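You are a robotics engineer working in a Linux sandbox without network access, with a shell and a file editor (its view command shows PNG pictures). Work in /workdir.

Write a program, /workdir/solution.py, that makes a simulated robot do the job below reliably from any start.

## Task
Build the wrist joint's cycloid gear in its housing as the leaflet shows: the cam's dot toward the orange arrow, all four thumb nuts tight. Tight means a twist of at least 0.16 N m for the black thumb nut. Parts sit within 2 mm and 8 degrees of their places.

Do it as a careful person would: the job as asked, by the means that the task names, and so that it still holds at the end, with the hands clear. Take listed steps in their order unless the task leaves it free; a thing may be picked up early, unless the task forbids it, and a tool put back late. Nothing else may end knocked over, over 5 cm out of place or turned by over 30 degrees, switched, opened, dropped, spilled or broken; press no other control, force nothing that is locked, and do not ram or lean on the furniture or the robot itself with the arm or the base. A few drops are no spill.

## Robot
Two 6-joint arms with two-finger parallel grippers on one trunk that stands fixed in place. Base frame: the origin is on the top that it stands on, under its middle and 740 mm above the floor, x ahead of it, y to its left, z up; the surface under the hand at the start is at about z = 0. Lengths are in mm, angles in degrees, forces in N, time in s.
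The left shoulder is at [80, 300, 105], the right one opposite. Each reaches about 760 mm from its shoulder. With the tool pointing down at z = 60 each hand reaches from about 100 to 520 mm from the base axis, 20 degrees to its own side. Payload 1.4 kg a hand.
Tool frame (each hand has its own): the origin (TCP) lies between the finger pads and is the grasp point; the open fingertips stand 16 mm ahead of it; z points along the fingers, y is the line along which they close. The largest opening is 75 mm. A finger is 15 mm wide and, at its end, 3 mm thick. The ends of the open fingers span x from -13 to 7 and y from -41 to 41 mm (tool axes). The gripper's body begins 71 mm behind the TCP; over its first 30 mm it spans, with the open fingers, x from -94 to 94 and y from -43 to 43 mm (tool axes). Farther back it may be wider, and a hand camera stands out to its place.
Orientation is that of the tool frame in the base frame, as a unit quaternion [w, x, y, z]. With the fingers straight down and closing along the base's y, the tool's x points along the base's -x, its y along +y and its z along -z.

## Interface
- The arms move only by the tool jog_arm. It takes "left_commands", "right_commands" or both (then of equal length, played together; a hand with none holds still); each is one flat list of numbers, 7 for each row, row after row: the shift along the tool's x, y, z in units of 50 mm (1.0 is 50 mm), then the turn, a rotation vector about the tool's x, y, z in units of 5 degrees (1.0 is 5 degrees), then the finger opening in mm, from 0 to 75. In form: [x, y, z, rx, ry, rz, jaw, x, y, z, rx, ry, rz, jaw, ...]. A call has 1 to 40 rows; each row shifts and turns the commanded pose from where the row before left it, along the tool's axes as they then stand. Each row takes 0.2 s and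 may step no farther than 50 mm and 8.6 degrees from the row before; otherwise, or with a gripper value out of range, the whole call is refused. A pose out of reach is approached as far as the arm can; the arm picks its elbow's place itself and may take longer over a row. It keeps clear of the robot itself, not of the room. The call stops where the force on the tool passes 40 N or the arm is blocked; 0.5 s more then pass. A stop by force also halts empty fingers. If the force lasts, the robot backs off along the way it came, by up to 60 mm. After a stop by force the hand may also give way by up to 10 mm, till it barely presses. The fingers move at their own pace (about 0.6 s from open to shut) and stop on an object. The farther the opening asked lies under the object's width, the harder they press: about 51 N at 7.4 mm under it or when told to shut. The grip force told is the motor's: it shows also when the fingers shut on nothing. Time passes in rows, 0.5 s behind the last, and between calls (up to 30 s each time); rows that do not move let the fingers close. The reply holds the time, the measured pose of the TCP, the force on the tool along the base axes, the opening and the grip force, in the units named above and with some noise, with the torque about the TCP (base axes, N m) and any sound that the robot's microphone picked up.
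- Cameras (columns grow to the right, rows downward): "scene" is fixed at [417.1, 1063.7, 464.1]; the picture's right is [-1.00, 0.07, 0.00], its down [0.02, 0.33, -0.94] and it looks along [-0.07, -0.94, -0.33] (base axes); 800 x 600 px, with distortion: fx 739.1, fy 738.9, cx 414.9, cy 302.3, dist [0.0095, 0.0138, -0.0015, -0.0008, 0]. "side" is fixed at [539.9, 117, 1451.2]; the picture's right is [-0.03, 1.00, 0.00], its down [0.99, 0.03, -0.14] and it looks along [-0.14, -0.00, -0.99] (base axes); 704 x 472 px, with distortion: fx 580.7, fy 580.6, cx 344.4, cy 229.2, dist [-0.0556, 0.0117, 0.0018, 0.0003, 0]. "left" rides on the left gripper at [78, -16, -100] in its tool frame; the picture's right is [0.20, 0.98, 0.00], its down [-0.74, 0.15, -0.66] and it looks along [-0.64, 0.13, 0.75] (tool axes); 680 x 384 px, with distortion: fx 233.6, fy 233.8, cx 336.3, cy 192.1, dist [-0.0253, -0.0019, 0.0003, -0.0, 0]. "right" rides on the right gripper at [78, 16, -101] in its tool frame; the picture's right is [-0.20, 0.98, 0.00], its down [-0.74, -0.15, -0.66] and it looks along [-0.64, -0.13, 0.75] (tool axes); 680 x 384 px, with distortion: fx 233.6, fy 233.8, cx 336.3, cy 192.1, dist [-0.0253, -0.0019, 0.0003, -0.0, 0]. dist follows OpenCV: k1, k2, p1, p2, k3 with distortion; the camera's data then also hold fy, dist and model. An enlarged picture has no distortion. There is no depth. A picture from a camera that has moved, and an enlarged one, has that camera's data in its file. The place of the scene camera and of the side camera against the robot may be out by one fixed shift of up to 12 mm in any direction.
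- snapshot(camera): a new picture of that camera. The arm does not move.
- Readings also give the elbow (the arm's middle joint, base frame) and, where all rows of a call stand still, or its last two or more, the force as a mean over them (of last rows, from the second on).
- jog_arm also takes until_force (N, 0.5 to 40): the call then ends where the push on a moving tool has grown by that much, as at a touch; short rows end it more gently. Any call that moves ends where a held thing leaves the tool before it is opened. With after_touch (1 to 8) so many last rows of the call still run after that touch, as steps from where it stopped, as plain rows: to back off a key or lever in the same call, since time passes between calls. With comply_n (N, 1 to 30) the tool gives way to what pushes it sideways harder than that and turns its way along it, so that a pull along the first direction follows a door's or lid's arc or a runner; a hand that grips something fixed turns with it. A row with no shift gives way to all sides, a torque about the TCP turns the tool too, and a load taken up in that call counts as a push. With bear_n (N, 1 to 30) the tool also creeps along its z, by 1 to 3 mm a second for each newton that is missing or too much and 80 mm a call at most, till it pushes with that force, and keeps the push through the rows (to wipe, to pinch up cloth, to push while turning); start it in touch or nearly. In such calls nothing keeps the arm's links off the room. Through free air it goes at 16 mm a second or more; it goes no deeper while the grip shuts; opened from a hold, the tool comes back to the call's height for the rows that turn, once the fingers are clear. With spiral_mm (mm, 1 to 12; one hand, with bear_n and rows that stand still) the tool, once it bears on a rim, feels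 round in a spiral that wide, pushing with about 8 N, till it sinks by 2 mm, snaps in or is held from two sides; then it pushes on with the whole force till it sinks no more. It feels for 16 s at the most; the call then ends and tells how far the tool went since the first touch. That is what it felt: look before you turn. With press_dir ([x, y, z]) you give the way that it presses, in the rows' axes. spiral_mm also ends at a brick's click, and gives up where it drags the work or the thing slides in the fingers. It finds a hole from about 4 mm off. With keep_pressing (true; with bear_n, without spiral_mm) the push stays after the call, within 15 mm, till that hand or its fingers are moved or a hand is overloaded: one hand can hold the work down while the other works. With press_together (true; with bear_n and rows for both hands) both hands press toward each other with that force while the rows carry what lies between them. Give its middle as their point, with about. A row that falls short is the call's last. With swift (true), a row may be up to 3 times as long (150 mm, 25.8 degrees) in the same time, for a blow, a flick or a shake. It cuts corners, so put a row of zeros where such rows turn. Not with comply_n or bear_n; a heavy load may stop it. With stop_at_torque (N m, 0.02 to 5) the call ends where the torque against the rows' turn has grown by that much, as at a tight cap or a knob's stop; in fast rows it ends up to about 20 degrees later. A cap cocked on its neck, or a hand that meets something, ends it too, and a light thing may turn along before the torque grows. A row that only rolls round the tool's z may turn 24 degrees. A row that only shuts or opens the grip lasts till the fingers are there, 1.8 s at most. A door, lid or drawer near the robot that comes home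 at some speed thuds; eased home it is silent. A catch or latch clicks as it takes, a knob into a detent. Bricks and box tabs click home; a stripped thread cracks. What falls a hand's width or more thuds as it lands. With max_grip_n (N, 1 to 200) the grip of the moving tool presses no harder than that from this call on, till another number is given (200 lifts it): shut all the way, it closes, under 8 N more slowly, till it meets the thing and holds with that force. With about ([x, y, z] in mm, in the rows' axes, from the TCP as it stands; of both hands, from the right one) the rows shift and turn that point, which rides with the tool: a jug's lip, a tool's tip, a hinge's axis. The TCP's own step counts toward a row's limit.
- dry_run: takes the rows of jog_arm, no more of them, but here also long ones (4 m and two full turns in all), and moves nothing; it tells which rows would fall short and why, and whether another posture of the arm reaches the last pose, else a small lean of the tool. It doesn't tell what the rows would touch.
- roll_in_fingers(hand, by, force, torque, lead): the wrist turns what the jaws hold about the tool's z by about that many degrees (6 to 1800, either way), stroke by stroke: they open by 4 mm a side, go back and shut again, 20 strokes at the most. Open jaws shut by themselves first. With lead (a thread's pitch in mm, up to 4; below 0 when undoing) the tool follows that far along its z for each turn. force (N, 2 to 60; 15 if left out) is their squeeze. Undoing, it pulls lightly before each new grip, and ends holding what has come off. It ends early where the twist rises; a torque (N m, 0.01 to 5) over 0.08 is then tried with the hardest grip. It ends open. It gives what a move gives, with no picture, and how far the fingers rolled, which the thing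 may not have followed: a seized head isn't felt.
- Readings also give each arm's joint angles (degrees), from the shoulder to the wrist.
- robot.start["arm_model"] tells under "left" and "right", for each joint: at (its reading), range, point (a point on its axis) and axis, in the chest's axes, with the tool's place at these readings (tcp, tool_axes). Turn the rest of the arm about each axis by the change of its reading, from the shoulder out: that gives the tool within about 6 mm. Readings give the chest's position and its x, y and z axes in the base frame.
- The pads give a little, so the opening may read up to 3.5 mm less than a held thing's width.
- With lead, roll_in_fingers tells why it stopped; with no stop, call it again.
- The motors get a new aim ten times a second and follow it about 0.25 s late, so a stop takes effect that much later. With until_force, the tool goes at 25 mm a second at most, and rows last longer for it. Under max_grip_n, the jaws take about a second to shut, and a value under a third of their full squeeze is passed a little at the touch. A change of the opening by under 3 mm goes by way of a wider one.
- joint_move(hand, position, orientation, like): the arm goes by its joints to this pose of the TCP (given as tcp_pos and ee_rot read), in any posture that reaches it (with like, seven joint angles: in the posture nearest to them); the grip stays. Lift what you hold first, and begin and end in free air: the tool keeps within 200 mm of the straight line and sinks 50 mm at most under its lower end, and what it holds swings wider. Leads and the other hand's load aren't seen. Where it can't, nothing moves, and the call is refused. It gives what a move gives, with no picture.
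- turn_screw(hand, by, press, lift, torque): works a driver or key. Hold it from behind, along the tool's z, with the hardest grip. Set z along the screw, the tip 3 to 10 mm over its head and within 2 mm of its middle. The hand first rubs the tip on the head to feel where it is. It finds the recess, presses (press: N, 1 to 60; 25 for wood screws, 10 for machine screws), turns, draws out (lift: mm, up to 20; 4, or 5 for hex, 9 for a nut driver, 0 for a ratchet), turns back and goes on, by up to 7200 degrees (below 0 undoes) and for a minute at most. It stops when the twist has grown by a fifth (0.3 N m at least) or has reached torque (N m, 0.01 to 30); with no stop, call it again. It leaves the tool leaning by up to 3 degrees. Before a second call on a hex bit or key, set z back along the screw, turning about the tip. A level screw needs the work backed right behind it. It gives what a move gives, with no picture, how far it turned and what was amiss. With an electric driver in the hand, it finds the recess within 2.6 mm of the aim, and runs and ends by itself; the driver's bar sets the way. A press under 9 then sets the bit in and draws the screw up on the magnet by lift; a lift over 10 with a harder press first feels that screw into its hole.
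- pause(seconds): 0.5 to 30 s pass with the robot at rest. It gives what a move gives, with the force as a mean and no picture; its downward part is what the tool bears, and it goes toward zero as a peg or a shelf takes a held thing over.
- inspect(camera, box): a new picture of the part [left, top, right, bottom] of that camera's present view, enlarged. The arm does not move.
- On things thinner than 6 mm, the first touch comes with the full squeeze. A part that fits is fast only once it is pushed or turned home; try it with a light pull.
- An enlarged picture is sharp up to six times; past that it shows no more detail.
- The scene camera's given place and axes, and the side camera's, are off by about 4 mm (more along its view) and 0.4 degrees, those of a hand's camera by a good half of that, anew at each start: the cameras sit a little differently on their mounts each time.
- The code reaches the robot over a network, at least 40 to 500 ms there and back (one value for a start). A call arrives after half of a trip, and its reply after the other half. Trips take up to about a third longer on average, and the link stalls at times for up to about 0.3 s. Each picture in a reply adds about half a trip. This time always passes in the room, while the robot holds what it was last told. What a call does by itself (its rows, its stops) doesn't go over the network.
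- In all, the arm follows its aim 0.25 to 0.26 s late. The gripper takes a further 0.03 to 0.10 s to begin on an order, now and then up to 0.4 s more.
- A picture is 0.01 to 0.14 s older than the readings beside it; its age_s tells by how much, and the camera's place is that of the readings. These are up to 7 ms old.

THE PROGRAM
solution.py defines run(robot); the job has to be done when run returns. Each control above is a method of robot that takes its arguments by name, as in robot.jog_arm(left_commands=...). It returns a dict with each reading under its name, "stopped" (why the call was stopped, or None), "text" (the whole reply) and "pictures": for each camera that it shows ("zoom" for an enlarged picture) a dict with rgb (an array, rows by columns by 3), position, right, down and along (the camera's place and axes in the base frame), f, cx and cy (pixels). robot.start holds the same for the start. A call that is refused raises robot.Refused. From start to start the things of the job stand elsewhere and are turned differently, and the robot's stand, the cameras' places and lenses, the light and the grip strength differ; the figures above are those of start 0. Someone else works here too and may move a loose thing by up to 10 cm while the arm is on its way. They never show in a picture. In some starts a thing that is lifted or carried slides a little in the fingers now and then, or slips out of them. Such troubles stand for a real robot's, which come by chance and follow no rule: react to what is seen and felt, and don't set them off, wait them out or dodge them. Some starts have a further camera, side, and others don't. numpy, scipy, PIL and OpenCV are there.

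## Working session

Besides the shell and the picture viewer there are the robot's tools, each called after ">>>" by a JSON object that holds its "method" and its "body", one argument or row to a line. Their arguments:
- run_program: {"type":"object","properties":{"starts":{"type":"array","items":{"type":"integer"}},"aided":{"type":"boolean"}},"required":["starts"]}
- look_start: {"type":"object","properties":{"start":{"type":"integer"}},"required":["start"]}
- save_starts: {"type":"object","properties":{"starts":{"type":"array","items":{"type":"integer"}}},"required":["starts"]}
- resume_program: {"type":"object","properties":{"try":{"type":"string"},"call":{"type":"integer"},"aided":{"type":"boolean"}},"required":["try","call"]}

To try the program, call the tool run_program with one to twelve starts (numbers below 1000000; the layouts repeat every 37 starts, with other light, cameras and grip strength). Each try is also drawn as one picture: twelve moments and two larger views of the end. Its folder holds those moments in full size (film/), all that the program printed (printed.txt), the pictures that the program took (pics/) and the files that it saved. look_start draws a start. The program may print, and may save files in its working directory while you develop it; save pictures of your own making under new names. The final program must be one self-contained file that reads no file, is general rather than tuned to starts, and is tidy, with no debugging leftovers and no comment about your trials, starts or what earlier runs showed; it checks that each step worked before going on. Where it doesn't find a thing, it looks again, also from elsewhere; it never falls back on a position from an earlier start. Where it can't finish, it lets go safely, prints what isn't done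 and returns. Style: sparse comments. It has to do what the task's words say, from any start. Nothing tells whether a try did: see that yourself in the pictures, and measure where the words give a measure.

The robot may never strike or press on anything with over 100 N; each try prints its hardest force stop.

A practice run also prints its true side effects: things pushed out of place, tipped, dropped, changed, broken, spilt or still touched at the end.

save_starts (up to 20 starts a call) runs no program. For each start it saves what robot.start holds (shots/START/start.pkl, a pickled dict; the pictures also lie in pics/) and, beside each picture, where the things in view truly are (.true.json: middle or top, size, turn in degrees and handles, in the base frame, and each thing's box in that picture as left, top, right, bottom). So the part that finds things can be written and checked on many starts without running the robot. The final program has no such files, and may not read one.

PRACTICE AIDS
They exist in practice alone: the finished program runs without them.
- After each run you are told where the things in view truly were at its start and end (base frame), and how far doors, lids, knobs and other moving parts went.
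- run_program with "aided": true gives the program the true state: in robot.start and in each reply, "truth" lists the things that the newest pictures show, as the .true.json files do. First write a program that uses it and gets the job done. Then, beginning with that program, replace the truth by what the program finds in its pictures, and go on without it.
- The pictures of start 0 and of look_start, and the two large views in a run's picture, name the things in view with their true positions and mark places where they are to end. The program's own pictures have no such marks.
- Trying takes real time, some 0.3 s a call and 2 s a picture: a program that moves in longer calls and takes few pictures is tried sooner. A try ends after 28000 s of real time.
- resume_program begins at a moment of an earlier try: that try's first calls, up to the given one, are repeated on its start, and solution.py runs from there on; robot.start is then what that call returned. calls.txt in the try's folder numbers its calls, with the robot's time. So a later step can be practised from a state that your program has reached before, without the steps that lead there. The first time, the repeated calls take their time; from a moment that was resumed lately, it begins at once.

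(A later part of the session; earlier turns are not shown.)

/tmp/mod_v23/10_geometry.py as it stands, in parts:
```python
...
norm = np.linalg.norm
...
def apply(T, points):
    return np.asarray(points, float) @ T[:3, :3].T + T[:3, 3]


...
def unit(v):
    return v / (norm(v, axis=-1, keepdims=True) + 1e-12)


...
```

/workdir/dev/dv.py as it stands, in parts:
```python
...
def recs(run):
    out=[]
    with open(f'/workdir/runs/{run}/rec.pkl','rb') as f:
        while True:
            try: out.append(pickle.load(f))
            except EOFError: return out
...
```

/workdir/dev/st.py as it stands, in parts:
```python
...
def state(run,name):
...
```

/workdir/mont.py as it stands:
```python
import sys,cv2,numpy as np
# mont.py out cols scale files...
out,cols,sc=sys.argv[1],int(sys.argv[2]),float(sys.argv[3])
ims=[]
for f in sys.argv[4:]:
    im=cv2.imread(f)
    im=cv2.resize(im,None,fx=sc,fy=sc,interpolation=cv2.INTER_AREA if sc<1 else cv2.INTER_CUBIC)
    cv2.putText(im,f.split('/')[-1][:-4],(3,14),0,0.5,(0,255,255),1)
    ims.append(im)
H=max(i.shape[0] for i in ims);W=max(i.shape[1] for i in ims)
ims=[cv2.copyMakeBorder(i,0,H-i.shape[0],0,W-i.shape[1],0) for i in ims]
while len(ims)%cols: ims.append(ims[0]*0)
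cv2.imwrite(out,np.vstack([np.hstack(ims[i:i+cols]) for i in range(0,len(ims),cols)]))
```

View /workdir/runs/023_start55/film.png

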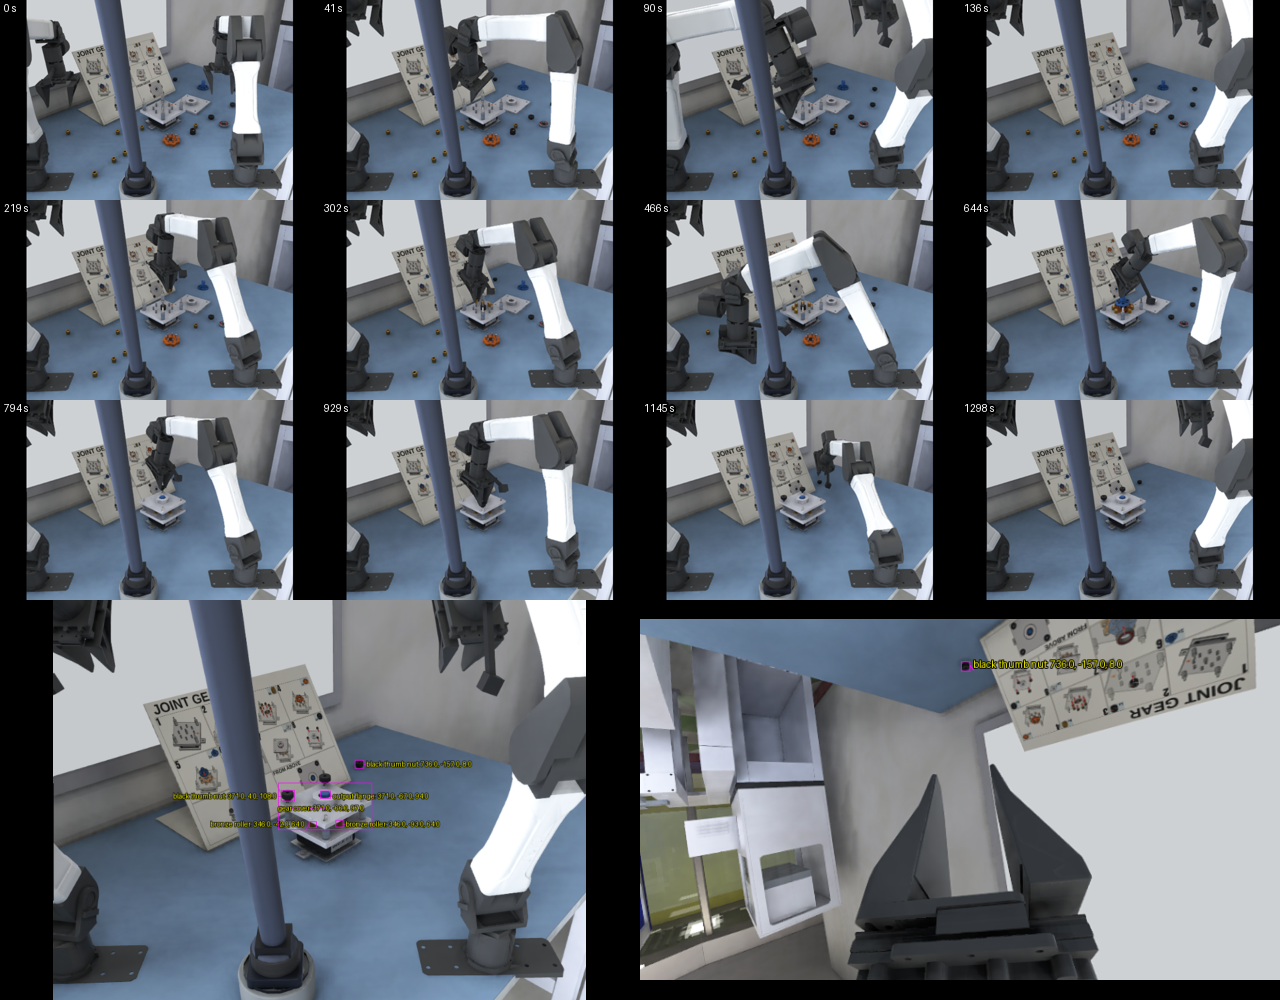

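```bash
cd /workdir; cat mod/85_fitting.py; awk '/STATE cover/{f=1} f' runs/023_start55/log.txt | grep  "STUCK\|SEATED\|SITS\|LOST\|PLAN\|TROUBLE\|misfit\| set \|!\|again\|width\|sight" | cut -c1-150 | awk '$1>880 && $1<1225' | head -90
```

```text
# ---------------------------------------------------------------- setting parts in

# Where to aim beside the seat on each try: toward the camera and across, in units of the part's leeway.
TRIALS = [(0, 0), (0, 0), (1, 0), (-1, 0), (0, 1), (0, -1), (1.8, 0), (-1.8, 0), (1, 1), (-1, -1), (1, -1), (-1, 1)]
TIGHT = 0.2
STROKE_STEP = 8 * DEG
NUT_OPENING = NUT.width + 16


class Fitter(Handler):
    def press_home(self, arm, seated, level):
        """Lowers the held part with a light push; tells how far it stays up."""
        lag = arm.aimed() - arm.q
        while True:
            depth = max(level - 12, -4.5)
            path = arm.joints(seated @ shift(z=[(level + depth) / 2, depth]) @ inv(arm.hold)) + lag
            if np.isnan(path).any():
                raise Trouble(f"the {arm.name} arm cannot reach the seat")
            arm.move(path, 6)
            log("    push", depth, step_of(inv(seated) @ arm.held_pose()) / [DEG, DEG, DEG, 1, 1, 1], arm.force)  #dev
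            before, level = level, (inv(seated) @ arm.held_pose())[2, 3]
            if before - level < 2 or (level < 1.8 and depth < -4):
                return level

    def set_in(self, arm, seat):
        """Lines the held part up over its seat by eye and pushes it home; False if it is badly held for that."""
        kind, room = arm.load.kind, self.room
        folds, rise = kind.folds or 36, hover_height(kind, seat)
        places = kind.seats[seat] @ spin(2, np.arange(folds) * 2 * np.pi / folds)
        costs = self.seat_effort(arm, room.housing @ places @ inv(arm.hold), kind.width + 5, rise)
        if not np.isfinite(costs.min()):
            return False
        place = places[costs.argmin()]
        gate = kind.mouth + 2.5 - place[2, 3]
        hover = shift(z=rise) @ room.housing @ place @ inv(arm.hold)
        self.go(arm, self.vantage(arm, hover, apply(room.housing, HOUSING.samples[::3, :3]), [], 0.35))
        log("set", kind.name, seat, arm.name, "q", arm.q / DEG, "cost", costs.min(), "aside", (arm.tool() - hover)[:3, 3])  #dev
        self.study_hold(arm)
        housing = first_seen = self.look_at_housing(arm, room.housing)
        if norm((arm.tool() - hover)[:2, 3]) > 15:
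            self.go(arm, arm.joints(hover), 8.0)
        toward = inv(room.housing @ place) @ arm.camera()
        toward = spin(2, np.arctan2(toward[1, 3], toward[0, 3]))
        for trial in TRIALS:
            aside = shift(*apply(toward, [1.1 * trial[0], 1.1 * trial[1], 0]))
            for look in range(5):
                miss = step_of(inv(housing @ place @ aside) @ arm.held_pose())
                log("  miss", miss / [DEG, DEG, DEG, 1, 1, 1], "lag", (arm.aimed() - arm.q) / DEG)  #dev
                if miss[5] < gate + 3 and norm(miss[3:5]) + abs(miss[2]) * kind.radius * bool(kind.folds) < 0.7 + 0.2 * look:
                    break
                goal = housing @ place @ aside @ shift(z=gate + 6 * (miss[5] > gate + 16)) @ inv(arm.hold)
                if np.isnan(arm.joints(goal)).any():
                    return False
                if miss[5] > gate + 10:
                    arm.nudge(shift(z=3) @ goal)
                arm.settle(goal, 0.6, arm.hold[:3, 3])
                self.study_hold(arm)
                housing = self.look_at_housing(arm, first_seen, 0.35 if kind is COVER else 0.7)
            if self.press_home(arm, housing @ place @ aside, gate) < 2.5:
                log("SEATED", kind.name, TRIALS.index(trial), (inv(housing @ place) @ arm.held_pose())[:3, 3])  #dev
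                self.release(arm, seat, housing, place)
                return True
            log("STUCK", kind.name, trial)  #dev
            arm.nudge(housing @ place @ shift(z=gate + 4) @ inv(arm.hold))
            self.study_hold(arm)
            housing = self.look_at_housing(arm, first_seen, 0.35 if kind is COVER else 0.7)
        return False

    def release(self, arm, seat, housing, place):
        """Lets go of a part in its seat, and looks whether it stays there as it should."""
        thing, kind, room = arm.load, arm.load.kind, self.room
        tool = housing @ place @ inv(arm.hold)
        self.let_go(arm, room.housing @ place, 7)
        thing.seat = seat
        arm.steer(shift(z=min(hover_height(kind, seat), 20)) @ tool)
        arm.steer(shift(z=max(hover_height(kind, seat), 35)) @ tool)
        if kind is COVER:
            miss = inv(housing) @ self.look_at_housing(arm, housing, 2.0)
        else:
            miss = self.misfit(arm, thing, self.look_at_housing(arm, housing))
        log("SITS", kind.name, None if miss is None else step_of(miss) / [DEG, DEG, DEG, 1, 1, 1])  #dev
        if miss is None:
            self.lose(thing)
        elif norm(miss[:3, 3]) > 2.3 or tilt_of(miss) > 4 * DEG:
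            thing.seat, thing.pose = None, thing.pose @ miss

    def misfit(self, arm, thing, housing):
        """How a built-in part stands against its pose on the map; None if it does not show."""
        kind, seen = thing.kind, housing @ inv(self.room.housing)
        others = [(HOUSING, housing)] + [(t.kind.shape, seen @ t.pose) for t in self.room.built() if t is not thing]
        expected = seen @ thing.pose
        picture = arm.zoom(cage(expected @ shift(z=-5), kind.radius + 4, kind.height + 14))
        guesses = [(0, expected @ shift(z=z)) for z in (0, -2, 2, 4, 7, 11, 15)]
        fit = best_fit(picture, kind.shape, guesses, [0.02, 0.02, 0.1, 0.6, 0.6, 5], 1.2, others, expected)
        log("  misfit", kind.name, fit.quality, fit.count, show("sits", picture, (kind.shape, fit.pose, others)))  #dev
        return inv(expected) @ fit.pose if fit.quality > 0.55 else None

    # ---- parts that fell on the housing

    def search_gear(self, kind):
        """Looks over the housing from several sides for a missing part."""
        room, spent = self.room, []
        for _ in range(3):
            arm = self.take_outlook(cage(room.housing @ shift(z=20), 55, 30), [f[:2] for f in room.fixtures()], spent)
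            spent.append(arm.camera()[:3, 3])
            self.notice(arm)
            if kind not in self.missing():
                return
            housing = self.look_at_housing(arm, room.housing)
            pose = self.find_on_gear(arm, kind, housing)
            if pose is not None:
                thing = Thing(kind, room.housing @ inv(housing) @ pose)
                room.things.append(thing)
                return self.take_as_seated(thing)

    def find_on_gear(self, arm, kind, housing):
        room, seen = self.room, housing @ inv(self.room.housing)
        parts = [(t.kind, seen @ t.pose) for t in room.things if norm(t.middle() - housing[:3, 3]) < 170]
        others = [(HOUSING, housing)] + [(other.shape, pose) for other, pose in parts]
        picture = arm.zoom(cage(housing, 130 if kind is COVER else 88, 65))
        eye = picture.place[:3, 3]
        if kind is COVER:
            fit = max((fit_fallen(picture, kind, apply(housing, z * UP), 75, []) for z in (35, 62)), key=merit)
            log("  fallen", kind.name, fit.quality, fit.count, show("fallen", picture, (kind.shape, fit.pose)))  #dev
            return fit.pose if fit.quality > 0.65 else None
        mask = colours(picture, arm.tone)[kind.colour]
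        v, u = np.nonzero(mask)
        spots = picture.on_level(np.c_[u, v], housing[2, 3] + 1) if len(u) else np.zeros((0, 3))
        over = solid(boxes=[([-70, -70, 0], [70, 70, 60])]).hides(apply(inv(housing), spots), apply(inv(housing), eye))
        mask[v, u] = over & unhidden(picture, spots, [(o.shape, pose) for o, pose in parts if o.colour == kind.colour])
        pixel = norm(eye - housing[:3, 3]) / picture.f
        mask = cv2.morphologyEx(mask.astype("u1"), cv2.MORPH_OPEN, np.ones((int(1.5 / pixel) + 1,) * 2, "u1"))
        mask = cv2.morphologyEx(mask, cv2.MORPH_CLOSE, np.ones((int(kind.radius / 2 / pixel) + 1,) * 2, "u1"))
        for centre, _, _ in sorted(patches(mask, 0.3 * (kind.radius / pixel) ** 2), key=lambda patch: -patch[1])[:3]:
            ray = np.vstack([picture.on_level([centre], housing[2, 3] + z) for z in range(75, -20, -2)])
            gaps = np.min([distance_to(shape, apply(inv(pose), ray)) for shape, pose in others], 0)
            middle = ray[(gaps < min(kind.radius, kind.height / 2)).argmax() or -1]
            close = arm.zoom(cage(shift(*middle - 12 * UP), 1.7 * kind.radius + 8, 24))
            fit = fit_fallen(close, kind, middle, 5 + kind.radius / 2, [])
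            fit = refine([close], kind.shape, fit.pose, [0.1, 0.1, 0.1, 4, 4, 4], 1.0, others)
            log("  fallen", kind.name, fit.quality, fit.count, apply(inv(housing), kind.middle(fit.pose)), tilt_of(fit.pose) / DEG, apply(inv(housing), middle), show("fallen", close, (kind.shape, fit.pose, others)))  #dev
            if fit.quality > 0.7 and well_seen(close, kind, fit):
                return fit.pose
        return None

    def take_as_seated(self, thing):
        """Counts a part as built in if it has dropped into a free seat."""
        kind, room = thing.kind, self.room
        for seat in set(range(len(kind.seats))) - {t.seat for t in room.built(kind)}:
            place = room.housing @ kind.seats[seat]
            pose = turned_like(thing.pose, place, kind)
            miss = step_of(inv(place) @ pose)
            if norm(miss[3:5]) < 2 and abs(miss[5]) < 3 and norm(miss[:3]) < 6 * DEG:
                thing.seat, thing.pose = seat, place

    # ---- the thumb nuts

    def widest_stroke(self, thing):
        """The arm and the row of grasps, in clockwise order, that turn a nut farthest in one go."""
        turns, best = -STROKE_STEP * np.arange(90), (0.0, None, None)
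        for arm, pitch in product(self.arms, (4, 11, 18, 26, 34)):
            options = grasp(NUT.tips[0], pitch * DEG, turns)
            q = arm.joints(np.array([thing.pose @ shift(z=z) @ options for z in (0, -9, 25)]), 4 * DEG)
            fine = ~np.isnan(q).any((0, 2))
            if fine.any():
                fine[fine] = self.room.clearance(arm, q[0, fine], NUT_OPENING, enough=4) > 2
            first = 0
            for k in range(len(turns)):
                if not fine[k] or (k > first and abs(q[0, k] - q[0, k - 1]).max() > 3 * STROKE_STEP):
                    first = k + 1
                    continue
                score = (k - first) * (1 - 0.005 * abs(pitch - 11)) * (1 - norm(arm.foot - thing.middle()) / 2000)
                best = max(best, (score, arm, options[first:k + 1]), key=lambda option: option[0])
        if best[0] < 2:
            raise Trouble("a thumb nut cannot be turned")
        return best[1:]

    def tighten(self, thing):
        """Runs a nut down its stud, stroke by stroke, till it bears on the cover and takes the twist."""
        room, (arm, options) = self.room, self.widest_stroke(thing)
        log("tighten", thing.seat, arm.name, len(options))  #dev
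        arm.jaw, housing = NUT_OPENING, room.housing
        self.go(arm, arm.joints(shift(z=25) @ thing.pose @ options[0]))
        twisted = False
        for _ in range(int(14 * 2 * np.pi / STROKE_STEP / len(options))):
            housing = self.look_at_housing(arm, housing)
            miss = self.misfit(arm, thing, housing)
            if miss is None:
                raise Trouble("a thumb nut does not show on its stud")
            thing.pose = thing.pose @ shift(z=miss[2, 3])
            level = thing.pose[2, 3] - PLATE_HEIGHT - NUT_SEAT
            log("NUT", level, miss[:2, 3], twisted)  #dev
            pose = housing @ inv(room.housing) @ thing.pose
            if twisted and level < 1.8:
                thing.tight = True
                arm.steer(shift(z=35) @ arm.tool())
                return
            arm.steer(pose @ options[0])
            arm.settle(pose @ options[0], 1.0)
            arm.grip(NUT.width - 8)
            done, twisted = self.stroke(arm, pose, options, level)
            arm.grip(NUT_OPENING)
            back = arm.joints(pose @ shift(z=1) @ options[done::-1])
            arm.play(back[~np.isnan(back[:, 0])])
            arm.trim_aim()
        raise Trouble("a thumb nut does not come tight")

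    def stroke(self, arm, pose, options, level):
        """Turns the gripped nut, slowly where it may meet the cover; tells how far, and whether it came tight."""
        path = arm.joints(pose @ shift(z=-3) @ options)
        if np.isnan(path).any() or not arm.holds():
            raise Trouble("a thumb nut is not gripped")
        free = int((level - 1.5) / THREAD_PITCH * 2 * np.pi / STROKE_STEP)
        done, twists = 0, [0.0]
        while done < len(path) - 1:
            last = min(max(free, done + (1 if twists[-1] > TIGHT / 2 else 2)), len(path) - 1)
            arm.play(path[done + 1:last + 1])
            done = last
            log("    turn", done, arm.torque, arm.width, (inv(pose @ options[done]) @ arm.tool())[:3, 3], (arm.aimed() - arm.q) / DEG)  #dev
            if done < free and arm.torque[2] < 0.3:
                arm.drags.append(arm.torque[2])
            twists.append(arm.torque[2] - np.median(arm.drags[-9:]))
            if min(twists[-2:]) > TIGHT:
                return done, True
        return done, False


 881.7  170 STUCK thumb nut (0, 0)
 888.4  171 STUCK thumb nut (0, 0)
 895.2  172 STUCK thumb nut (1, 0)
 911.8  174 STUCK thumb nut (-1, 0)
 931.2  177 STUCK thumb nut (0, 1)
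 941.4  178 STUCK thumb nut (0, -1)
 959.0  180 SEATED thumb nut 6 [-1.21 -0.67  0.69]
 962.7  181   misfit thumb nut 0.98 64 384
 962.7  181 SITS thumb nut [-0.15 -0.81 -0.   -1.08 -0.45 -0.27]
 962.7  182 PLAN thumb nut 2 3.76 True 10.0
 968.1  182 sight thumb nut right  q [-10.95  50.16  48.88  45.03   0.4    0.83] moved [ 0.    0.    0.   -4.51 -6.14 -2.66] lag [-0.18 -0.42  1.45 -0
 971.4  183   again [-0.22  0.3  -0.19]
 975.6  183   again [-0.39  0.76 -0.55]
 980.4  183   width 21.2 [-0.42 -0.95  1.46]
 987.8  183 set thumb nut 2 right q [44.57 12.27 90.   41.92  0.74  1.67] cost 0.0 aside [ 2.43 -1.46 -1.93]
1003.1  186 SEATED thumb nut 0 [ 5.09 -0.76  2.4 ]
1006.9  186   misfit thumb nut 0.16 85 400
1006.9  186 SITS thumb nut None
1006.9  186 LOST thumb nut [373.65   2.05 100.5 ]
1010.8  190 PLAN thumb nut 2 1.57 True 10.0
1018.0  192 sight thumb nut left blind q [ -9.85 -20.21  65.31  84.65   0.27   0.16] moved [ 6.86  0.49 -0.48 -1.79 -0.18 -0.96] lag [-0.15  0.21 -0.3
1032.7  192   width 21.6 [-0.    0.67 -1.29]
1037.9  192 set thumb nut 2 left q [-43.71  29.93  60.73  70.56   0.67   3.12] cost 0.0 aside [-1.74 -0.06 -3.58]
1051.4  194 SEATED thumb nut 0 [-0.15  0.45  0.2 ]
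1055.2  195   misfit thumb nut 0.98 64 417
1055.2  195 SITS thumb nut [-0.04 -0.18 -0.   -0.62  0.56  1.74]
1055.2  195 PLAN thumb nut 3 inf False 10.0
1066.2  199 sight thumb nut right  q [   8.01   67.64   42.98    6.64  -35.62 -106.81] moved [ 0.    0.    0.    6.16  1.14 -3.52] lag [ 0.3  -0.81  2
1088.5  202 PLAN thumb nut 3 inf False 10.0
1093.0  204 sight thumb nut right  q [   7.07   64.26   50.1     3.05  -35.76 -107.24] moved [ 0.    0.   -0.   -0.66  3.63 -3.52] lag [ 0.37 -0.31  0
1112.0  206 PLAN thumb nut 3 inf False 10.0
1122.6  210 sight thumb nut right  q [  5.69  62.65  49.02   5.86 -11.27  84.73] moved [ 0.    0.   -0.   -3.85  4.68 -1.74] lag [ 0.06 -0.09  0.88 -0
1140.9  213 PLAN thumb nut 3 19.67 False 12
1144.8  213 sight thumb nut right  q [11.75 56.79 46.92 22.4  -1.96  0.02] moved [  -0.     -0.   -179.98    0.04    1.4    -3.21] lag [ 0.31  0.19 -0
1144.8  213 PLAN thumb nut 3 13.8 False 10.0
1147.2  214 PLAN thumb nut 3 12.26 False 10.0
1149.7  215 PLAN thumb nut 3 12.38 False 10.0
1151.8  216 PLAN thumb nut 3 12.21 False 10.0
1153.9  217 PLAN thumb nut 3 11.94 False 10.0
1156.0  217 PLAN thumb nut 3 12.32 False 10.0
1158.2  218 PLAN thumb nut 3 12.28 False 10.0
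1160.2  219 PLAN thumb nut 3 12.32 False 10.0
1162.3  220 PLAN thumb nut 3 12.31 False 10.0
1164.3  221 sight thumb nut right  q [12.83 56.4  48.   22.24  2.73  3.34] moved [  -0.     -0.   -133.3   -16.11    0.8    -3.99] lag [ 0.27 -0.31 -0
1164.3  222 PLAN thumb nut 3 9.71 False 10.0
1168.8  224 sight thumb nut right  q [15.35 49.16 61.39 16.28  4.73  4.78] moved [  0.     0.   177.73  -9.61   2.46  -0.53] lag [ 0.24 -0.39 -0.14  0
1168.8  225 PLAN thumb nut 3 15.36 False 12
1173.3  226 sight thumb nut right  q [13.13 49.56 59.83 16.21  1.28  2.26] moved [ 0.    0.   45.4  -1.05  4.45 -1.86] lag [-0.01  0.4  -0.23  0.56 -0
1173.3  227 PLAN thumb nut 3 16.34 False 12
1177.5  228 sight thumb nut right  q [  9.04  52.01  55.27  20.32 -13.94 -10.06] moved [  0.     0.   163.08 -11.85  14.2   -2.2 ] lag [-0.09  0.25 -0
1177.5  229 PLAN thumb nut 3 18.62 False 12
1181.1  229 sight thumb nut right  q [15.26 52.46 54.71 19.76 11.34  9.94] moved [  0.     0.   133.3  -10.98  11.73  -3.05] lag [ 0.27  0.29 -0.29  0
1181.1  230 PLAN thumb nut 3 19.7 False 10.0
1184.4  231 sight thumb nut right  q [11.09 54.74 49.72 21.61 -3.46 -1.31] moved [ 0.    0.    0.    3.25  0.14 -3.49] lag [ 0.06  0.22  0.17 -0.    0
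1188.5  232   again [-3.87  2.44  0.55]
1194.0  233   again [-29.21  -5.76   2.24]
1200.8  233   width 15.0 [-3.74  0.14 -1.47]
1203.6  233 LOST thumb nut [ 735.39 -161.48    0.  ]
1203.6  234 PLAN thumb nut 3 13.01 False 10.0
1205.5  234 sight thumb nut right  q [12.74 55.59 48.43 21.86  2.5   3.46] moved [ 0.    0.   -0.   -1.15 -0.73 -3.19] lag [ 0.44  0.55 -0.74  0.67  0
1209.5  235   again [-2.79  0.09  0.11]
1213.3  236   again [-23.75  -0.9    1.39]
1220.0  236   width 14.8 [0.94 0.11 0.2 ]
1222.7  237 PLAN thumb nut 3 13.76 False 10.0
1224.9  237 sight thumb nut right  q [10.82 56.98 45.56 23.66 -6.29 -3.53] moved [ 0.    0.    0.    1.16 -3.74 -3.57] lag [-0.05  0.54 -0.56  0.52 -0
```

```bash
cd /workdir; for r in runs/023*; do echo $r $(for k in cam roller disc flange bearing cover nut; do echo $k $(grep -c "STUCK.*$k" $r/log.txt); done) LOST $(grep -c LOST $r/log.txt) T $(tail -1 $r/log.txt | cut -c1-12); done; cat mod/30_things.py | sed -n '95,181p'
```

```text
runs/023_start37 cam 1 roller 0 disc 0 flange 0 bearing 0 cover 0 nut 2 LOST 1 T 1648.0 186
runs/023_start45 cam 0 roller 0 disc 0 flange 0 bearing 0 cover 0 nut 7 LOST 2 T 1992.9 194
runs/023_start46 cam 0 roller 3 disc 0 flange 2 bearing 0 cover 0 nut 4 LOST 6 T 2486.8 295
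runs/023_start47 cam 0 roller 1 disc 1 flange 0 bearing 0 cover 2 nut 8 LOST 2 T 2112.2 204
runs/023_start48 cam 0 roller 0 disc 0 flange 0 bearing 0 cover 0 nut 4 LOST 2 T 2008.1 277
runs/023_start49 cam 0 roller 1 disc 0 flange 2 bearing 0 cover 0 nut 15 LOST 13 T 1423.4 325
runs/023_start51 cam 0 roller 2 disc 0 flange 0 bearing 0 cover 0 nut 9 LOST 2 T 1965.4 237
runs/023_start52 cam 0 roller 0 disc 1 flange 0 bearing 0 cover 1 nut 20 LOST 1 T 1852.3 247
runs/023_start55 cam 0 roller 1 disc 0 flange 1 bearing 0 cover 0 nut 12 LOST 7 T 1292.2 252
runs/023_start64 cam 0 roller 1 disc 0 flange 0 bearing 0 cover 0 nut 17 LOST 6 T 2309.4 296
    shape = Shape()
    shape.post(18, 0.95, 9)
    for radius, z, side in ((18, 0.95, 0), (18, 9, -1), (9.77, 9.2, 1)):
        shape.circle(radius, z, side=side)
    for radius, z in ((15.73, 10), (12.07, 10), (15.73, 0), (12.07, 0)):
        shape.circle(radius, z)
    return shape


def cover_shape():
    shape = Shape()
    shape.plate(63.25, 0, 8.1)
    shape.post(24.1, 8.1, 21.9)
    for radius, z in ((24.1, 8.1), (24.1, 21.9), (11.2, 21.9)):
        shape.circle(radius, z)
    for hole in STUDS:
        shape.circle(3.35, 8.1, hole)
    return shape


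def nut_shape():
    shape = Shape()
    shape.post(11.55, 5.7, 15)
    shape.post(6.7, 0.7, 5.7)
    for radius, z in ((4, 0), (6.7, 0.7), (6.7, 5.7), (11.25, 5.75), (11.35, 15), (3.25, 15)):
        shape.circle(radius, z)
    return shape


@dataclass(eq=False)
class Kind:
    name: str
    shape: Shape
    colour: str
    radius: float
    height: float
    folds: int        # turns about its axis that leave it alike; 0 if it is round
    width: float      # between the fingers
    tips: tuple       # heights over its foot at which the fingertips may stand, the best first
    seats: list       # in the housing's frame
    mouth: float      # height of its foot over the plate where it first meets something
    lies: tuple       # tilts in degrees at which it can lie after a fall

    def lowest(self, poses):
        return (poses[..., 2, :3] @ self.shape.samples[:, :3].T).min(-1) + poses[..., 2, 3]

    def middle(self, pose):
        return apply(pose, UP * self.height / 2)

    def waist(self, pose):
        """The point of its axis that comes between the pads."""
        return apply(pose, UP * (self.tips[0] + 5))

    def resting(self, spot, tilt, heading, turn=0.0):
        pose = upright(*spot[:2], 0, heading) @ spin(1, tilt) @ upright(0, 0, -self.height / 2, turn)
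        return shift(z=-self.lowest(pose)) @ pose


HOUSING = housing_shape()
CLOSED_HOUSING = housing_shape().add(cover_shape(), COVER_SEAT)
CAM = Kind("cam", cam_shape(), "black", 10.5, 18, 1, 21, (5, 9), [shift(ECCENTRIC)], 28, (90, 180))
ROLLER = Kind("roller", roller_shape(), "gold", 7, 16, 0, 14, (3.5, 7), [shift(*pin) for pin in PINS], 16, (90,))
DISC = Kind("disc", disc_shape(), "orange", 31, 24.5, 7, 41.3, (13, 17.5), [shift(ECCENTRIC)], 18, ())
FLANGE = Kind("flange", flange_shape(), "blue", 28, 40.1, 7, 19, (22,), [shift(z=18.4)], 28, (120,))
BEARING = Kind("bearing", bearing_shape(), "red", 18, 10, 0, 36, (2,), [shift(z=29.5)], 58.5, (90,))
COVER = Kind("cover", cover_shape(), "white", 89, 21.9, 4, 48.2, (10.7,), [shift(z=COVER_SEAT)], STUD_TOP, ())
NUT = Kind("thumb nut", nut_shape(), "black", 11.6, 15, 0, 23.1, (4.5,),
           [shift(*STUDS[k], NUT_SEAT + NUT_TRAVEL) for k in (0, 2, 1, 3)], STUD_TOP, (46, 90, 180))
KINDS = [CAM, ROLLER, DISC, FLANGE, BEARING, COVER, NUT]


@dataclass(eq=False)
class Thing:
    kind: Kind
    pose: np.ndarray
    seat: int = None
    moves: int = 0
    misses: int = 0
    tight: bool = False

    def middle(self):
        return self.kind.middle(self.pose)

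    def on_table(self):
        return self.kind.lowest(self.pose) < 1
```

```bash
cd /workdir; for r in runs/023*; do echo $r; grep "set thumb\|SEATED thumb\|SITS thumb\|SITS cover" $r/log.txt | sed 's/  */ /g' | cut -d' ' -f2- | sed 's/cost.*//; s/thumb nut//' | awk '{$1="";printf "%s |", $0} /SITS/{print ""}' | sed 's/ [0-9]* SEATED/ SEATED/; s/ [0-9]* SITS/ SITS/' | cut -c1-220; done
```

```text
runs/023_start37
 SITS cover [-0.01 0.32 0.16 -1. -1.12 0.07] |
 140 set 0 left q [-49.44 18.31 81.74 77.81 -6.92 105.69] | SEATED 0 [-2.09 -0.1 0.83] | SITS [ 0.31 -0.36 -0. -0.79 -0.51 1.49] |
 143 set 1 left q [-17.28 9.99 88.38 72.09 3.38 -2.1 ] | SEATED 0 [-0.4 1.38 1.05] | SITS [-0.32 -0.48 -0. -0.53 0.84 1.66] |
 147 set 2 left q [-23.95 24.38 69.6 69.77 1.22 -7.98] | SEATED 0 [-0.42 0.5 -0.5 ] | SITS [-0.04 -0.25 0. -0.63 0.38 0.22] |
 150 set 3 left q [-36.58 -11.81 112.13 55.38 2.59 -1.16] | SEATED 2 [0.03 2.07 0.51] | SITS [ 0.33 -0.23 0. -0.62 0.18 0.92] |
runs/023_start45
 SITS cover [ 0.44 -0.03 -0.19 0.15 0.33 1.93] |
 135 set 0 left q [-53.6 19.97 78.87 76.86 -12.63 87.19] | SEATED 0 [ 1.33 -1.6 -1.86] | SITS [ 0.43 -0.16 0. -0.51 -0.93 1.38] |
 142 set 1 left q [-20.24 7.96 90.24 69.12 0.49 0.59] | SEATED 3 [ 0. -1.14 -2.66] | SITS [-0.66 -0.25 -0. -0.54 0.93 0.11] |
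 151 set 2 left q [-38.4 22.98 75.31 76.35 -13.28 92.4 ] | SEATED 0 [ 0.58 -1.63 -1.05] | SITS [ 0.15 0.08 0. -0.22 -0.96 1.6 ] |
 154 set 3 right q [61.92 34.39 55.15 65.27 1.93 7.1 ] | SEATED 4 [-0.11 0.87 0.54] | SITS [-0.61 -0.39 -0. -0.2 0.86 0.18] |
runs/023_start46
 SITS cover [ 0.19 -0.03 0.14 0.01 0.74 0.16] |
 set 0 right q [32.36 35.94 51.39 73.88 0.71 -4.74] | SEATED 2 [-1.39 2.98 0.4 ] | SITS [-0.58 -0.64 -0. -0.53 0.8 -0.46] |
 set 1 right q [45.25 15.22 81.42 73.04 1.35 -2.34] | SEATED 0 [-1.78 -1.14 -0.68] | SITS [ 0.56 -0.57 0. -0.23 -0.84 -0.59] |
 set 2 right q [45. 14.29 86.23 45.21 0.94 -1.88] | SEATED 0 [4.4 0.54 1.72] | SITS None |
 set 2 right q [45.37 29.41 61.41 68.49 1.26 -2.21] | SEATED 2 [-2.77 -0. -0.25] | SITS [-0.17 -0.84 0. -0.97 -0.28 -0.43] |
 set 3 right q [29. 18.96 76.1 74.34 0.77 -8.34] | SEATED 0 [-2.22 -0.64 0.02] | SITS [ 0.34 -0.78 0. -1.05 -0.13 -0.29] |
runs/023_start47
 SITS cover [ 0.21 0.15 -0.02 -0.07 0.27 0.33] |
 144 set 0 left q [-45.96 24.28 71.36 62.56 -1.61 -2.5 ] | SEATED 6 [-2.79 -0.16 0.55] | SITS [-0.32 -0.49 -0. -0.83 1.08 0.26] |
 154 set 1 left q [-29.81 17.15 79.12 75.24 0.02 3.53] | SEATED 0 [-1.4 1.5 0.36] | SITS [-0.48 -0.37 0. -0.32 0.85 0.25] |
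 159 set 2 left q [-33.03 38.75 46.92 80.77 -0.69 0.78] | SEATED 0 [-0.78 1.8 0.51] | SITS [-0.48 -0.32 0. 0.01 0.87 -0.23] |
 set 3 right q [55.66 29.23 62.12 73.86 0.42 1.13] | SEATED 0 [-2.19 1.24 1.98] | SITS [ 0.06 -0.04 -0. -0.73 0.32 1.41] |
runs/023_start48
 SITS cover [ 0.19 0.52 0.06 0.83 -0.48 -0.49] |
 224 set 0 left q [-40.29 34.07 54.69 75.36 -0.69 -1.75] | SEATED 0 [-1.46 0.72 0.35] | SITS [-0.3 -0.49 0. -1.02 0.33 0.39] |
 227 set 1 left q [-22.72 21.8 73.22 76.22 -0.35 -4.45] | SEATED 2 [-1.71 0.85 1.3 ] | SITS [-0.1 -0.57 -0. -1.21 0.07 0.93] |
 232 set 2 left q [-27.68 42.34 40.67 80.95 -0.26 0.17] | SEATED 2 [-1.68 -1.96 0.62] | SITS [ 0.69 -0.6 0. -0.59 -1.86 0.21] |
 238 set 3 left q [-38.64 17.02 79.88 75.23 -0.13 -0.6 ] | SEATED 0 [-0.71 0.13 -0.18] | SITS [ 0.59 -0.61 -0. -0.73 0.09 0.03] |
runs/023_start49
 SITS cover [ 0.09 -0.7 0.14 -0.27 -0.14 -0.13] |
 218 set 0 right q [32.92 21.54 78.75 53.82 2.77 5.81] | set 0 right q [29. 33.06 59.06 70.43 0.1 3.02] | SEATED 0 [-2.56 -0.06 0.66] | SITS [-0.26 -0.81 -0. -1.07 0.36 -0.13] |
 set 1 right q [40.36 12.56 87.33 70.65 -0.04 4.84] | SEATED 0 [-2. 0.14 0.22] | SITS [-0.35 -0.82 -0. -0.96 0.28 -0.19] |
 set 2 right q [40.59 39.22 47.28 83.93 -0.58 5. ] | SEATED 2 [-2.76 1.1 1.08] |
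runs/023_start51
 SITS cover [ 0.1 -0.15 0.04 -0.96 0.08 0.29] |
 125 set 0 left q [-34.72 22.95 71.82 82.45 -1.13 -96.34] | SEATED 0 [0.02 0.07 0.9 ] | SITS [-0.38 -0.54 -0. -1.01 0. 1.42] |
 130 set 1 left q [-21.39 -0.13 99.49 59.43 -2.14 -1.18] | SEATED 6 [-1.56 2.44 0.92] | SITS [-0.76 -0.33 -0. -0.33 0.83 0.04] |
 143 set 2 left q [-25.37 2.2 101.99 40.01 0.91 4.54] | SEATED 0 [ 0.84 -4.1 2. ] | SITS None |
 174 set 2 left q [-26.96 32.09 57.57 78.35 -1.1 1.2 ] | SEATED 0 [-1.92 -0.52 0.12] | SITS [ 0.44 -0.51 -0. -1.03 -0.58 -0.21] |
 set 3 right q [64.13 31.68 58.78 59.93 1.24 11.78] | SEATED 2 [-0.49 -1.05 0.65] | SITS [ 0.38 -0.25 0. -0.75 -0.65 0.44] |
runs/023_start52
 SITS cover [-0.02 -0.1 0.08 0.48 0.01 -0.9 ] |
 151 set 0 left q [-40.86 30.95 59.25 76.98 1.42 1.72] | SEATED 0 [-1.18 -0.34 0.11] | SITS [-0.01 -0.34 -0. -0.79 -0.29 0.23] |
 155 set 1 left q [-39.5 -4.38 103.51 67.26 -0.21 -5.88] | SEATED 6 [-0.26 1.63 0.74] | SITS [-0.34 -0.11 -0. -0.39 0.7 0.66] |
 169 set 2 right q [55.45 39.81 49.54 62.12 0.96 2.92] | 198 set 2 left q [-28.76 11.85 85.88 66.99 -0.32 -5.07] | SEATED 0 [-0.56 1.14 0.78] | SITS [-0.48 -0.2 -0. -0.55 0.71 0.2 ] |
 set 3 left q [-52.99 12.39 85.72 68.74 0.91 0.14] | SEATED 2 [-0.13 1.87 1.15] | SITS [-0.52 -0.36 0. -0.23 0.94 0.34] |
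runs/023_start55
 SITS cover [ 0.22 -0.1 -0.11 0.54 0.05 0.74] |
 153 set 0 right q [31.56 33.6 54.56 72.7 -0.21 -1.41] | SEATED 6 [-1.58 -0.68 0.91] | SITS [ 0.04 -0.8 0. -0.94 -0.43 -0.09] |
 169 set 1 right q [44.29 10.99 85.89 69. 0.23 1.48] | SEATED 6 [-1.21 -0.67 0.69] | SITS [-0.15 -0.81 -0. -1.08 -0.45 -0.27] |
 183 set 2 right q [44.57 12.27 90. 41.92 0.74 1.67] | SEATED 0 [ 5.09 -0.76 2.4 ] | SITS None |
 set 2 left q [-43.71 29.93 60.73 70.56 0.67 3.12] | SEATED 0 [-0.15 0.45 0.2 ] | SITS [-0.04 -0.18 -0. -0.62 0.56 1.74] |
runs/023_start64
 SITS cover [ 0.15 -0.04 -0.09 0.55 0.16 0.54] |
 159 set 0 right q [29.99 35.93 51.29 75.95 -1.17 -0.55] | SEATED 0 [-1.53 0.21 1.01] | SITS [-0.13 -0.63 -0. -0.94 -0.44 0.22] |
 162 set 1 right q [ 42.26 -7.86 111.99 44.42 -0.71 1.71] | SEATED 0 [6.94 1.56 1.99] | SITS None |
 168 set 1 right q [ 42.25 -15.8 122.22 32.26 -1.2 2.03] | SEATED 7 [ 6.32 -0.95 1.92] | SITS [ 0.32 1.78 -0. -0.09 -0.37 4.45] |
 189 set 1 right q [43.21 13.83 83.58 73.43 0.66 1.41] | SEATED 4 [-1.42 0.49 1.5 ] | SITS [ 0.02 -1.1 -0. -0.95 -0.7 -0.2 ] |
 set 2 right q [ 42.66 7.32 100.29 31.55 -1.43 2.22] | SEATED 4 [5.54 0.05 2.47] | SITS None |
 set 2 left q [-42.72 31.87 57.24 74.71 0.96 1.78] | SEATED 2 [-1.86 2.39 2.17] | SITS [ 0. -0.31 -0. -0.89 0.58 1.78] |
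 set 3 right q [27.51 18.69 75.98 76.23 -0.34 -4.02] | SEATED 0 [-0.6 0.23 0.48] | SITS [-0.21 -0.87 -0. -0.94 -0.05 -0.06] |
```

```bash
cd /workdir; sed -n '1,60p' mod/30_things.py; cat dev/st.py; ls runs/023_start55/ov_2[6-7]*
```

```text
# ---------------------------------------------------------------- the things of the job

# The housing's frame: origin on top of its plate, x toward the arrow, y toward the leaflet.
PLATE_HEIGHT = 56.0
ECCENTRIC = 2.5
PINS = ring_of(8, 36.3)
STUDS = ring_of(4, 50.5 * np.sqrt(2), np.pi / 4)
DISC_PINS = ring_of(7, 18.6, np.pi / 7)
STUD_TOP = 50.15
COVER_SEAT = 30.0
NUT_SEAT = 38.0
NUT_TRAVEL = 6.5
THREAD_PITCH = 1.0


def housing_shape():
    shape = Shape()
    shape.plate(63, -12, 0)
    shape.blocks.append(box_planes([-52, -52, -PLATE_HEIGHT], [52, 52, -12]))
    arrow = [(47.5, -6, 0), (59.5, 0, 0), (47.5, 6, 0)]
    for k in range(3):
        shape.line(arrow[k - 1], arrow[k], 2.0)
    for pin in PINS:
        shape.post(3.5, 0, 14.8, pin)
        shape.circle(3.5, 0, pin)
        shape.circle(2.3, 16, pin)
    for stud in STUDS:
        shape.post(7, 0, 29.75, stud)
        shape.post(2.9, 29.75, STUD_TOP - 1, stud)
        for radius, z in ((7, 0), (7, 29.75), (2.9, 29.75), (1.95, STUD_TOP)):
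            shape.circle(radius, z, stud)
    shape.post(4.75, 0, 17.4, outline=False)
    shape.post(2.8, 17.4, 27)
    shape.circle(4.75, 0, span=2.1)
    shape.circle(4.75, 17.4, span=2.1)
    shape.circle(1.6, 28)
    return shape


def roller_shape():
    shape = Shape()
    shape.post(7, 1.05, 14.95)
    for radius, z in ((7, 1.05), (5.95, 0), (4.5, 0)):
        shape.circle(radius, z)
        shape.circle(radius, 16 - z)
    shape.circle(3.8, 15.3, side=-1)
    return shape


def cam_shape():
    shape = Shape()
    shape.post(10.5, 0, 16.1)
    shape.post(9.45, 16.1, 18, outline=False)
    shape.circle(10.5, 0)
    shape.circle(10.5, 16.1, side=1)
    shape.circle(9.45, 18)
    shape.circle(2.45, 18, (6.4, 0))
    for z in (0, 18):
        shape.circle(5.35, z, (-ECCENTRIC, 0), span=2.24)
        shape.line((-ECCENTRIC - 3.4, -4.1, z), (-ECCENTRIC - 3.4, 4.1, z), 1.5)
from dv import *
S=load(); exec('from sol_99 import *'); S.log=lambda *a:None
def state(run,name):
    d,arms,room,things=pickle.load(open(f'/workdir/runs/{run}/{name}.state','rb')); s=Builder.__new__(Builder); s.__dict__.update(d); s.arms=[]
    start=pickle.load(open('/workdir/shots/0/start.pkl','rb'))
    for a in arms:
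        arm=Arm.__new__(Arm); arm.__dict__.update(a); s.arms.append(arm); arm.lens=Picture(start['pictures'][arm.name])
    s.room=Room(s.arms); s.room.__dict__.update(room)
    s.room.things=[Thing(next(k for k in KINDS if k.name==n),p,seat) for n,p,seat in things]
    return s
runs/023_start55/ov_260_look.jpg
runs/023_start55/ov_261_thumb_nut_0.jpg
runs/023_start55/ov_262_hold.jpg
runs/023_start55/ov_263_hold.jpg
runs/023_start55/ov_264_look.jpg
runs/023_start55/ov_265_hold.jpg
runs/023_start55/ov_266_look.jpg
runs/023_start55/ov_267_hold.jpg
runs/023_start55/ov_268_look.jpg
runs/023_start55/ov_269_hold.jpg
runs/023_start55/ov_270_look.jpg
runs/023_start55/ov_271_hold.jpg
runs/023_start55/ov_272_look.jpg
runs/023_start55/ov_273_hold.jpg
runs/023_start55/ov_274_look.jpg
runs/023_start55/ov_275_hold.jpg
runs/023_start55/ov_276_look.jpg
runs/023_start55/ov_277_hold.jpg
runs/023_start55/ov_278_look.jpg
runs/023_start55/ov_279_hold.jpg
```

```bash
cd /workdir; cat dev/dv.py; sed -n '95,258p' mod/20_vision.py | grep -n "def \|class " ; cat > /tmp/b.py <<'E'
import sys; sys.path.insert(0,'/workdir/dev')
from st import *
import collections
out=collections.defaultdict(list)
for run in sorted(os.listdir('/workdir/runs')):
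    if run[:3]!='023': continue
    H=state(run,'survey').room.housing; per=collections.defaultdict(list)
    for r in recs(run):
        if r.get('what')!='show' or r['name']!='look': continue
        eye=r['place'][:3,3]; c=apply(r['pose'],[0,0,30]); ray=c-eye
        per[r['kind']].append(((c-apply(H,[0,0,30]))@unit(ray),norm(ray)))
    print(run,*['%s %d %.2f (d %.0f)'%(k,len(v),*np.median(v,0)) for k,v in per.items()])
E
./build.sh; python3 /tmp/b.py
```

```text
import glob,json,pickle,sys,os,time
import numpy as np, cv2
def load(upto=99):
    src=''.join(open(f).read() for f in sorted(glob.glob('/workdir/mod/*.py')) if int(os.path.basename(f)[:2])<=upto)
    t='/tmp/tmp%d'%os.getpid(); open(t,'w').write(src); os.replace(t,'/tmp/sol_%d.py'%upto); sys.path.insert(0,'/tmp')
    return __import__('sol_%d'%upto)
np.set_printoptions(precision=2,suppress=True,linewidth=200)
def pdata(base):
    p=json.load(open(base+'.json')); p['rgb']=cv2.imread(base+'.png')[:,:,::-1].copy(); return p
def draw(S,pic,items,sc=1,gain=1.0,crop=None):
    im=cv2.resize(pic.rgb[:,:,::-1],None,fx=sc,fy=sc,interpolation=cv2.INTER_CUBIC)
    if gain!=1: im=(255*(im/255.)**(1/gain)).astype('u1')
    allu=[]
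    for it,col in zip(items,[(0,0,255),(0,255,0),(255,0,255),(0,255,255)]*20):
        _,uv,_=S.outline(pic,*it); allu.append(uv)
        for u in uv: cv2.circle(im,tuple(int(x) for x in ((u+.5)*sc-.5)*16),16,col,-1,cv2.LINE_AA,4)
    if crop and len(allu[0]):
        u=allu[0]*sc; c=(u.min(0)+u.max(0))/2; w=np.ptp(u,axis=0).max()*.62
        M=np.array([[crop/2/w,0,crop/2-c[0]*crop/2/w],[0,crop/2/w,crop/2-c[1]*crop/2/w]]); im=cv2.warpAffine(im,M,(crop,crop),flags=cv2.INTER_CUBIC)
    return im
def sheet(ims,cols,out='/workdir/v/a.png'):
    H=max(i.shape[0] for i in ims);W=max(i.shape[1] for i in ims)
    ims=[cv2.copyMakeBorder(i,0,H-i.shape[0],0,W-i.shape[1],0) for i in ims]
    while len(ims)%cols: ims.append(ims[0]*0)
    cv2.imwrite(out,np.vstack([np.hstack(ims[i:i+cols]) for i in range(0,len(ims),cols)]))
def label(im,s): cv2.putText(im,s,(3,14),0,.5,(0,255,255),1); return im
def truth(i):
    T=[]
    for f in sorted(glob.glob(f'/workdir/shots/{i%37}/pics/*.true.json')):
        for t in json.load(open(f))['things']:
            if not any(u['name']==t['name'] and u['centre']==t['centre'] for u in T): T.append(t)
    return T
def recs(run):
    out=[]
    with open(f'/workdir/runs/{run}/rec.pkl','rb') as f:
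        while True:
            try: out.append(pickle.load(f))
            except EOFError: return out
_IDX={}
def recpic(S,run,r):
    import zlib
    if run not in _IDX:
        c=f'/tmp/idx_{run}.pkl'
        if not os.path.exists(c): pickle.dump({zlib.crc32(cv2.imread(f)[::8,::8,::-1].tobytes()):f[:-4] for f in glob.glob(f'/workdir/runs/{run}/pics/*.png')},open(c,'wb'))
        _IDX[run]=pickle.load(open(c,'rb'))
    p=S.Picture(pdata(_IDX[run][r['key']])); p.place=r['place']
    if r['mount'] is not None: p.hand=(S.hand_shape(r['jaw']),r['mount'])
    return p
3:    def line(self, a, b, spacing=3.0, facing=0.0):
8:    def circle(self, radius, z, centre=(0, 0), side=0, span=np.pi):
15:    def post(self, radius, bottom, top, centre=(0, 0), outline=True):
20:    def plate(self, half, bottom, top):
27:    def add(self, other, z):
35:    def hides(self, points, eye):
41:    def edges(self, eye):
57:class Fit:
64:def unhidden(picture, points, others):
76:def outline(picture, shape, pose, others=()):
87:def nearest_edges(picture, uv, normals, reach):
106:def refine(pictures, shape, pose, spread, reach, others=(), expected=None):
140:def scan(picture, shape, poses, span, others=(), size=90.0, keep=1):
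2337 solution.py
023_start37 housing 59 0.71 (d 161) closed 82 0.25 (d 171)
023_start45 housing 52 -1.66 (d 160) closed 95 -1.37 (d 188)
023_start46 housing 68 -1.23 (d 159) closed 97 0.03 (d 161)
023_start47 housing 73 -0.48 (d 163) closed 107 -0.94 (d 143)
023_start48 housing 53 -0.09 (d 157) closed 95 0.08 (d 177)
023_start49 housing 67 -0.58 (d 151) closed 65 -0.23 (d 107)
023_start51 housing 61 0.06 (d 159) closed 111 -0.20 (d 181)
023_start52 housing 59 0.93 (d 165) closed 151 0.12 (d 152)
023_start55 housing 63 0.55 (d 149) closed 74 0.39 (d 149)
023_start64 housing 56 -0.02 (d 153) closed 178 -0.13 (d 199)
```

```bash
cd /workdir; python3 mont.py v/a.png 2 1.0 runs/023_start55/ov_269_hold.jpg runs/023_start55/ov_270_look.jpg runs/023_start55/ov_326_sits.jpg runs/023_start55/ov_398_look.jpg 2>&1 | tail -1; ls runs/023_start55/ov_39[5-9]*
```

```text
runs/023_start55/ov_395_hold.jpg
runs/023_start55/ov_396_look.jpg
runs/023_start55/ov_397_hold.jpg
runs/023_start55/ov_398_look.jpg
runs/023_start55/ov_399_look.jpg
```

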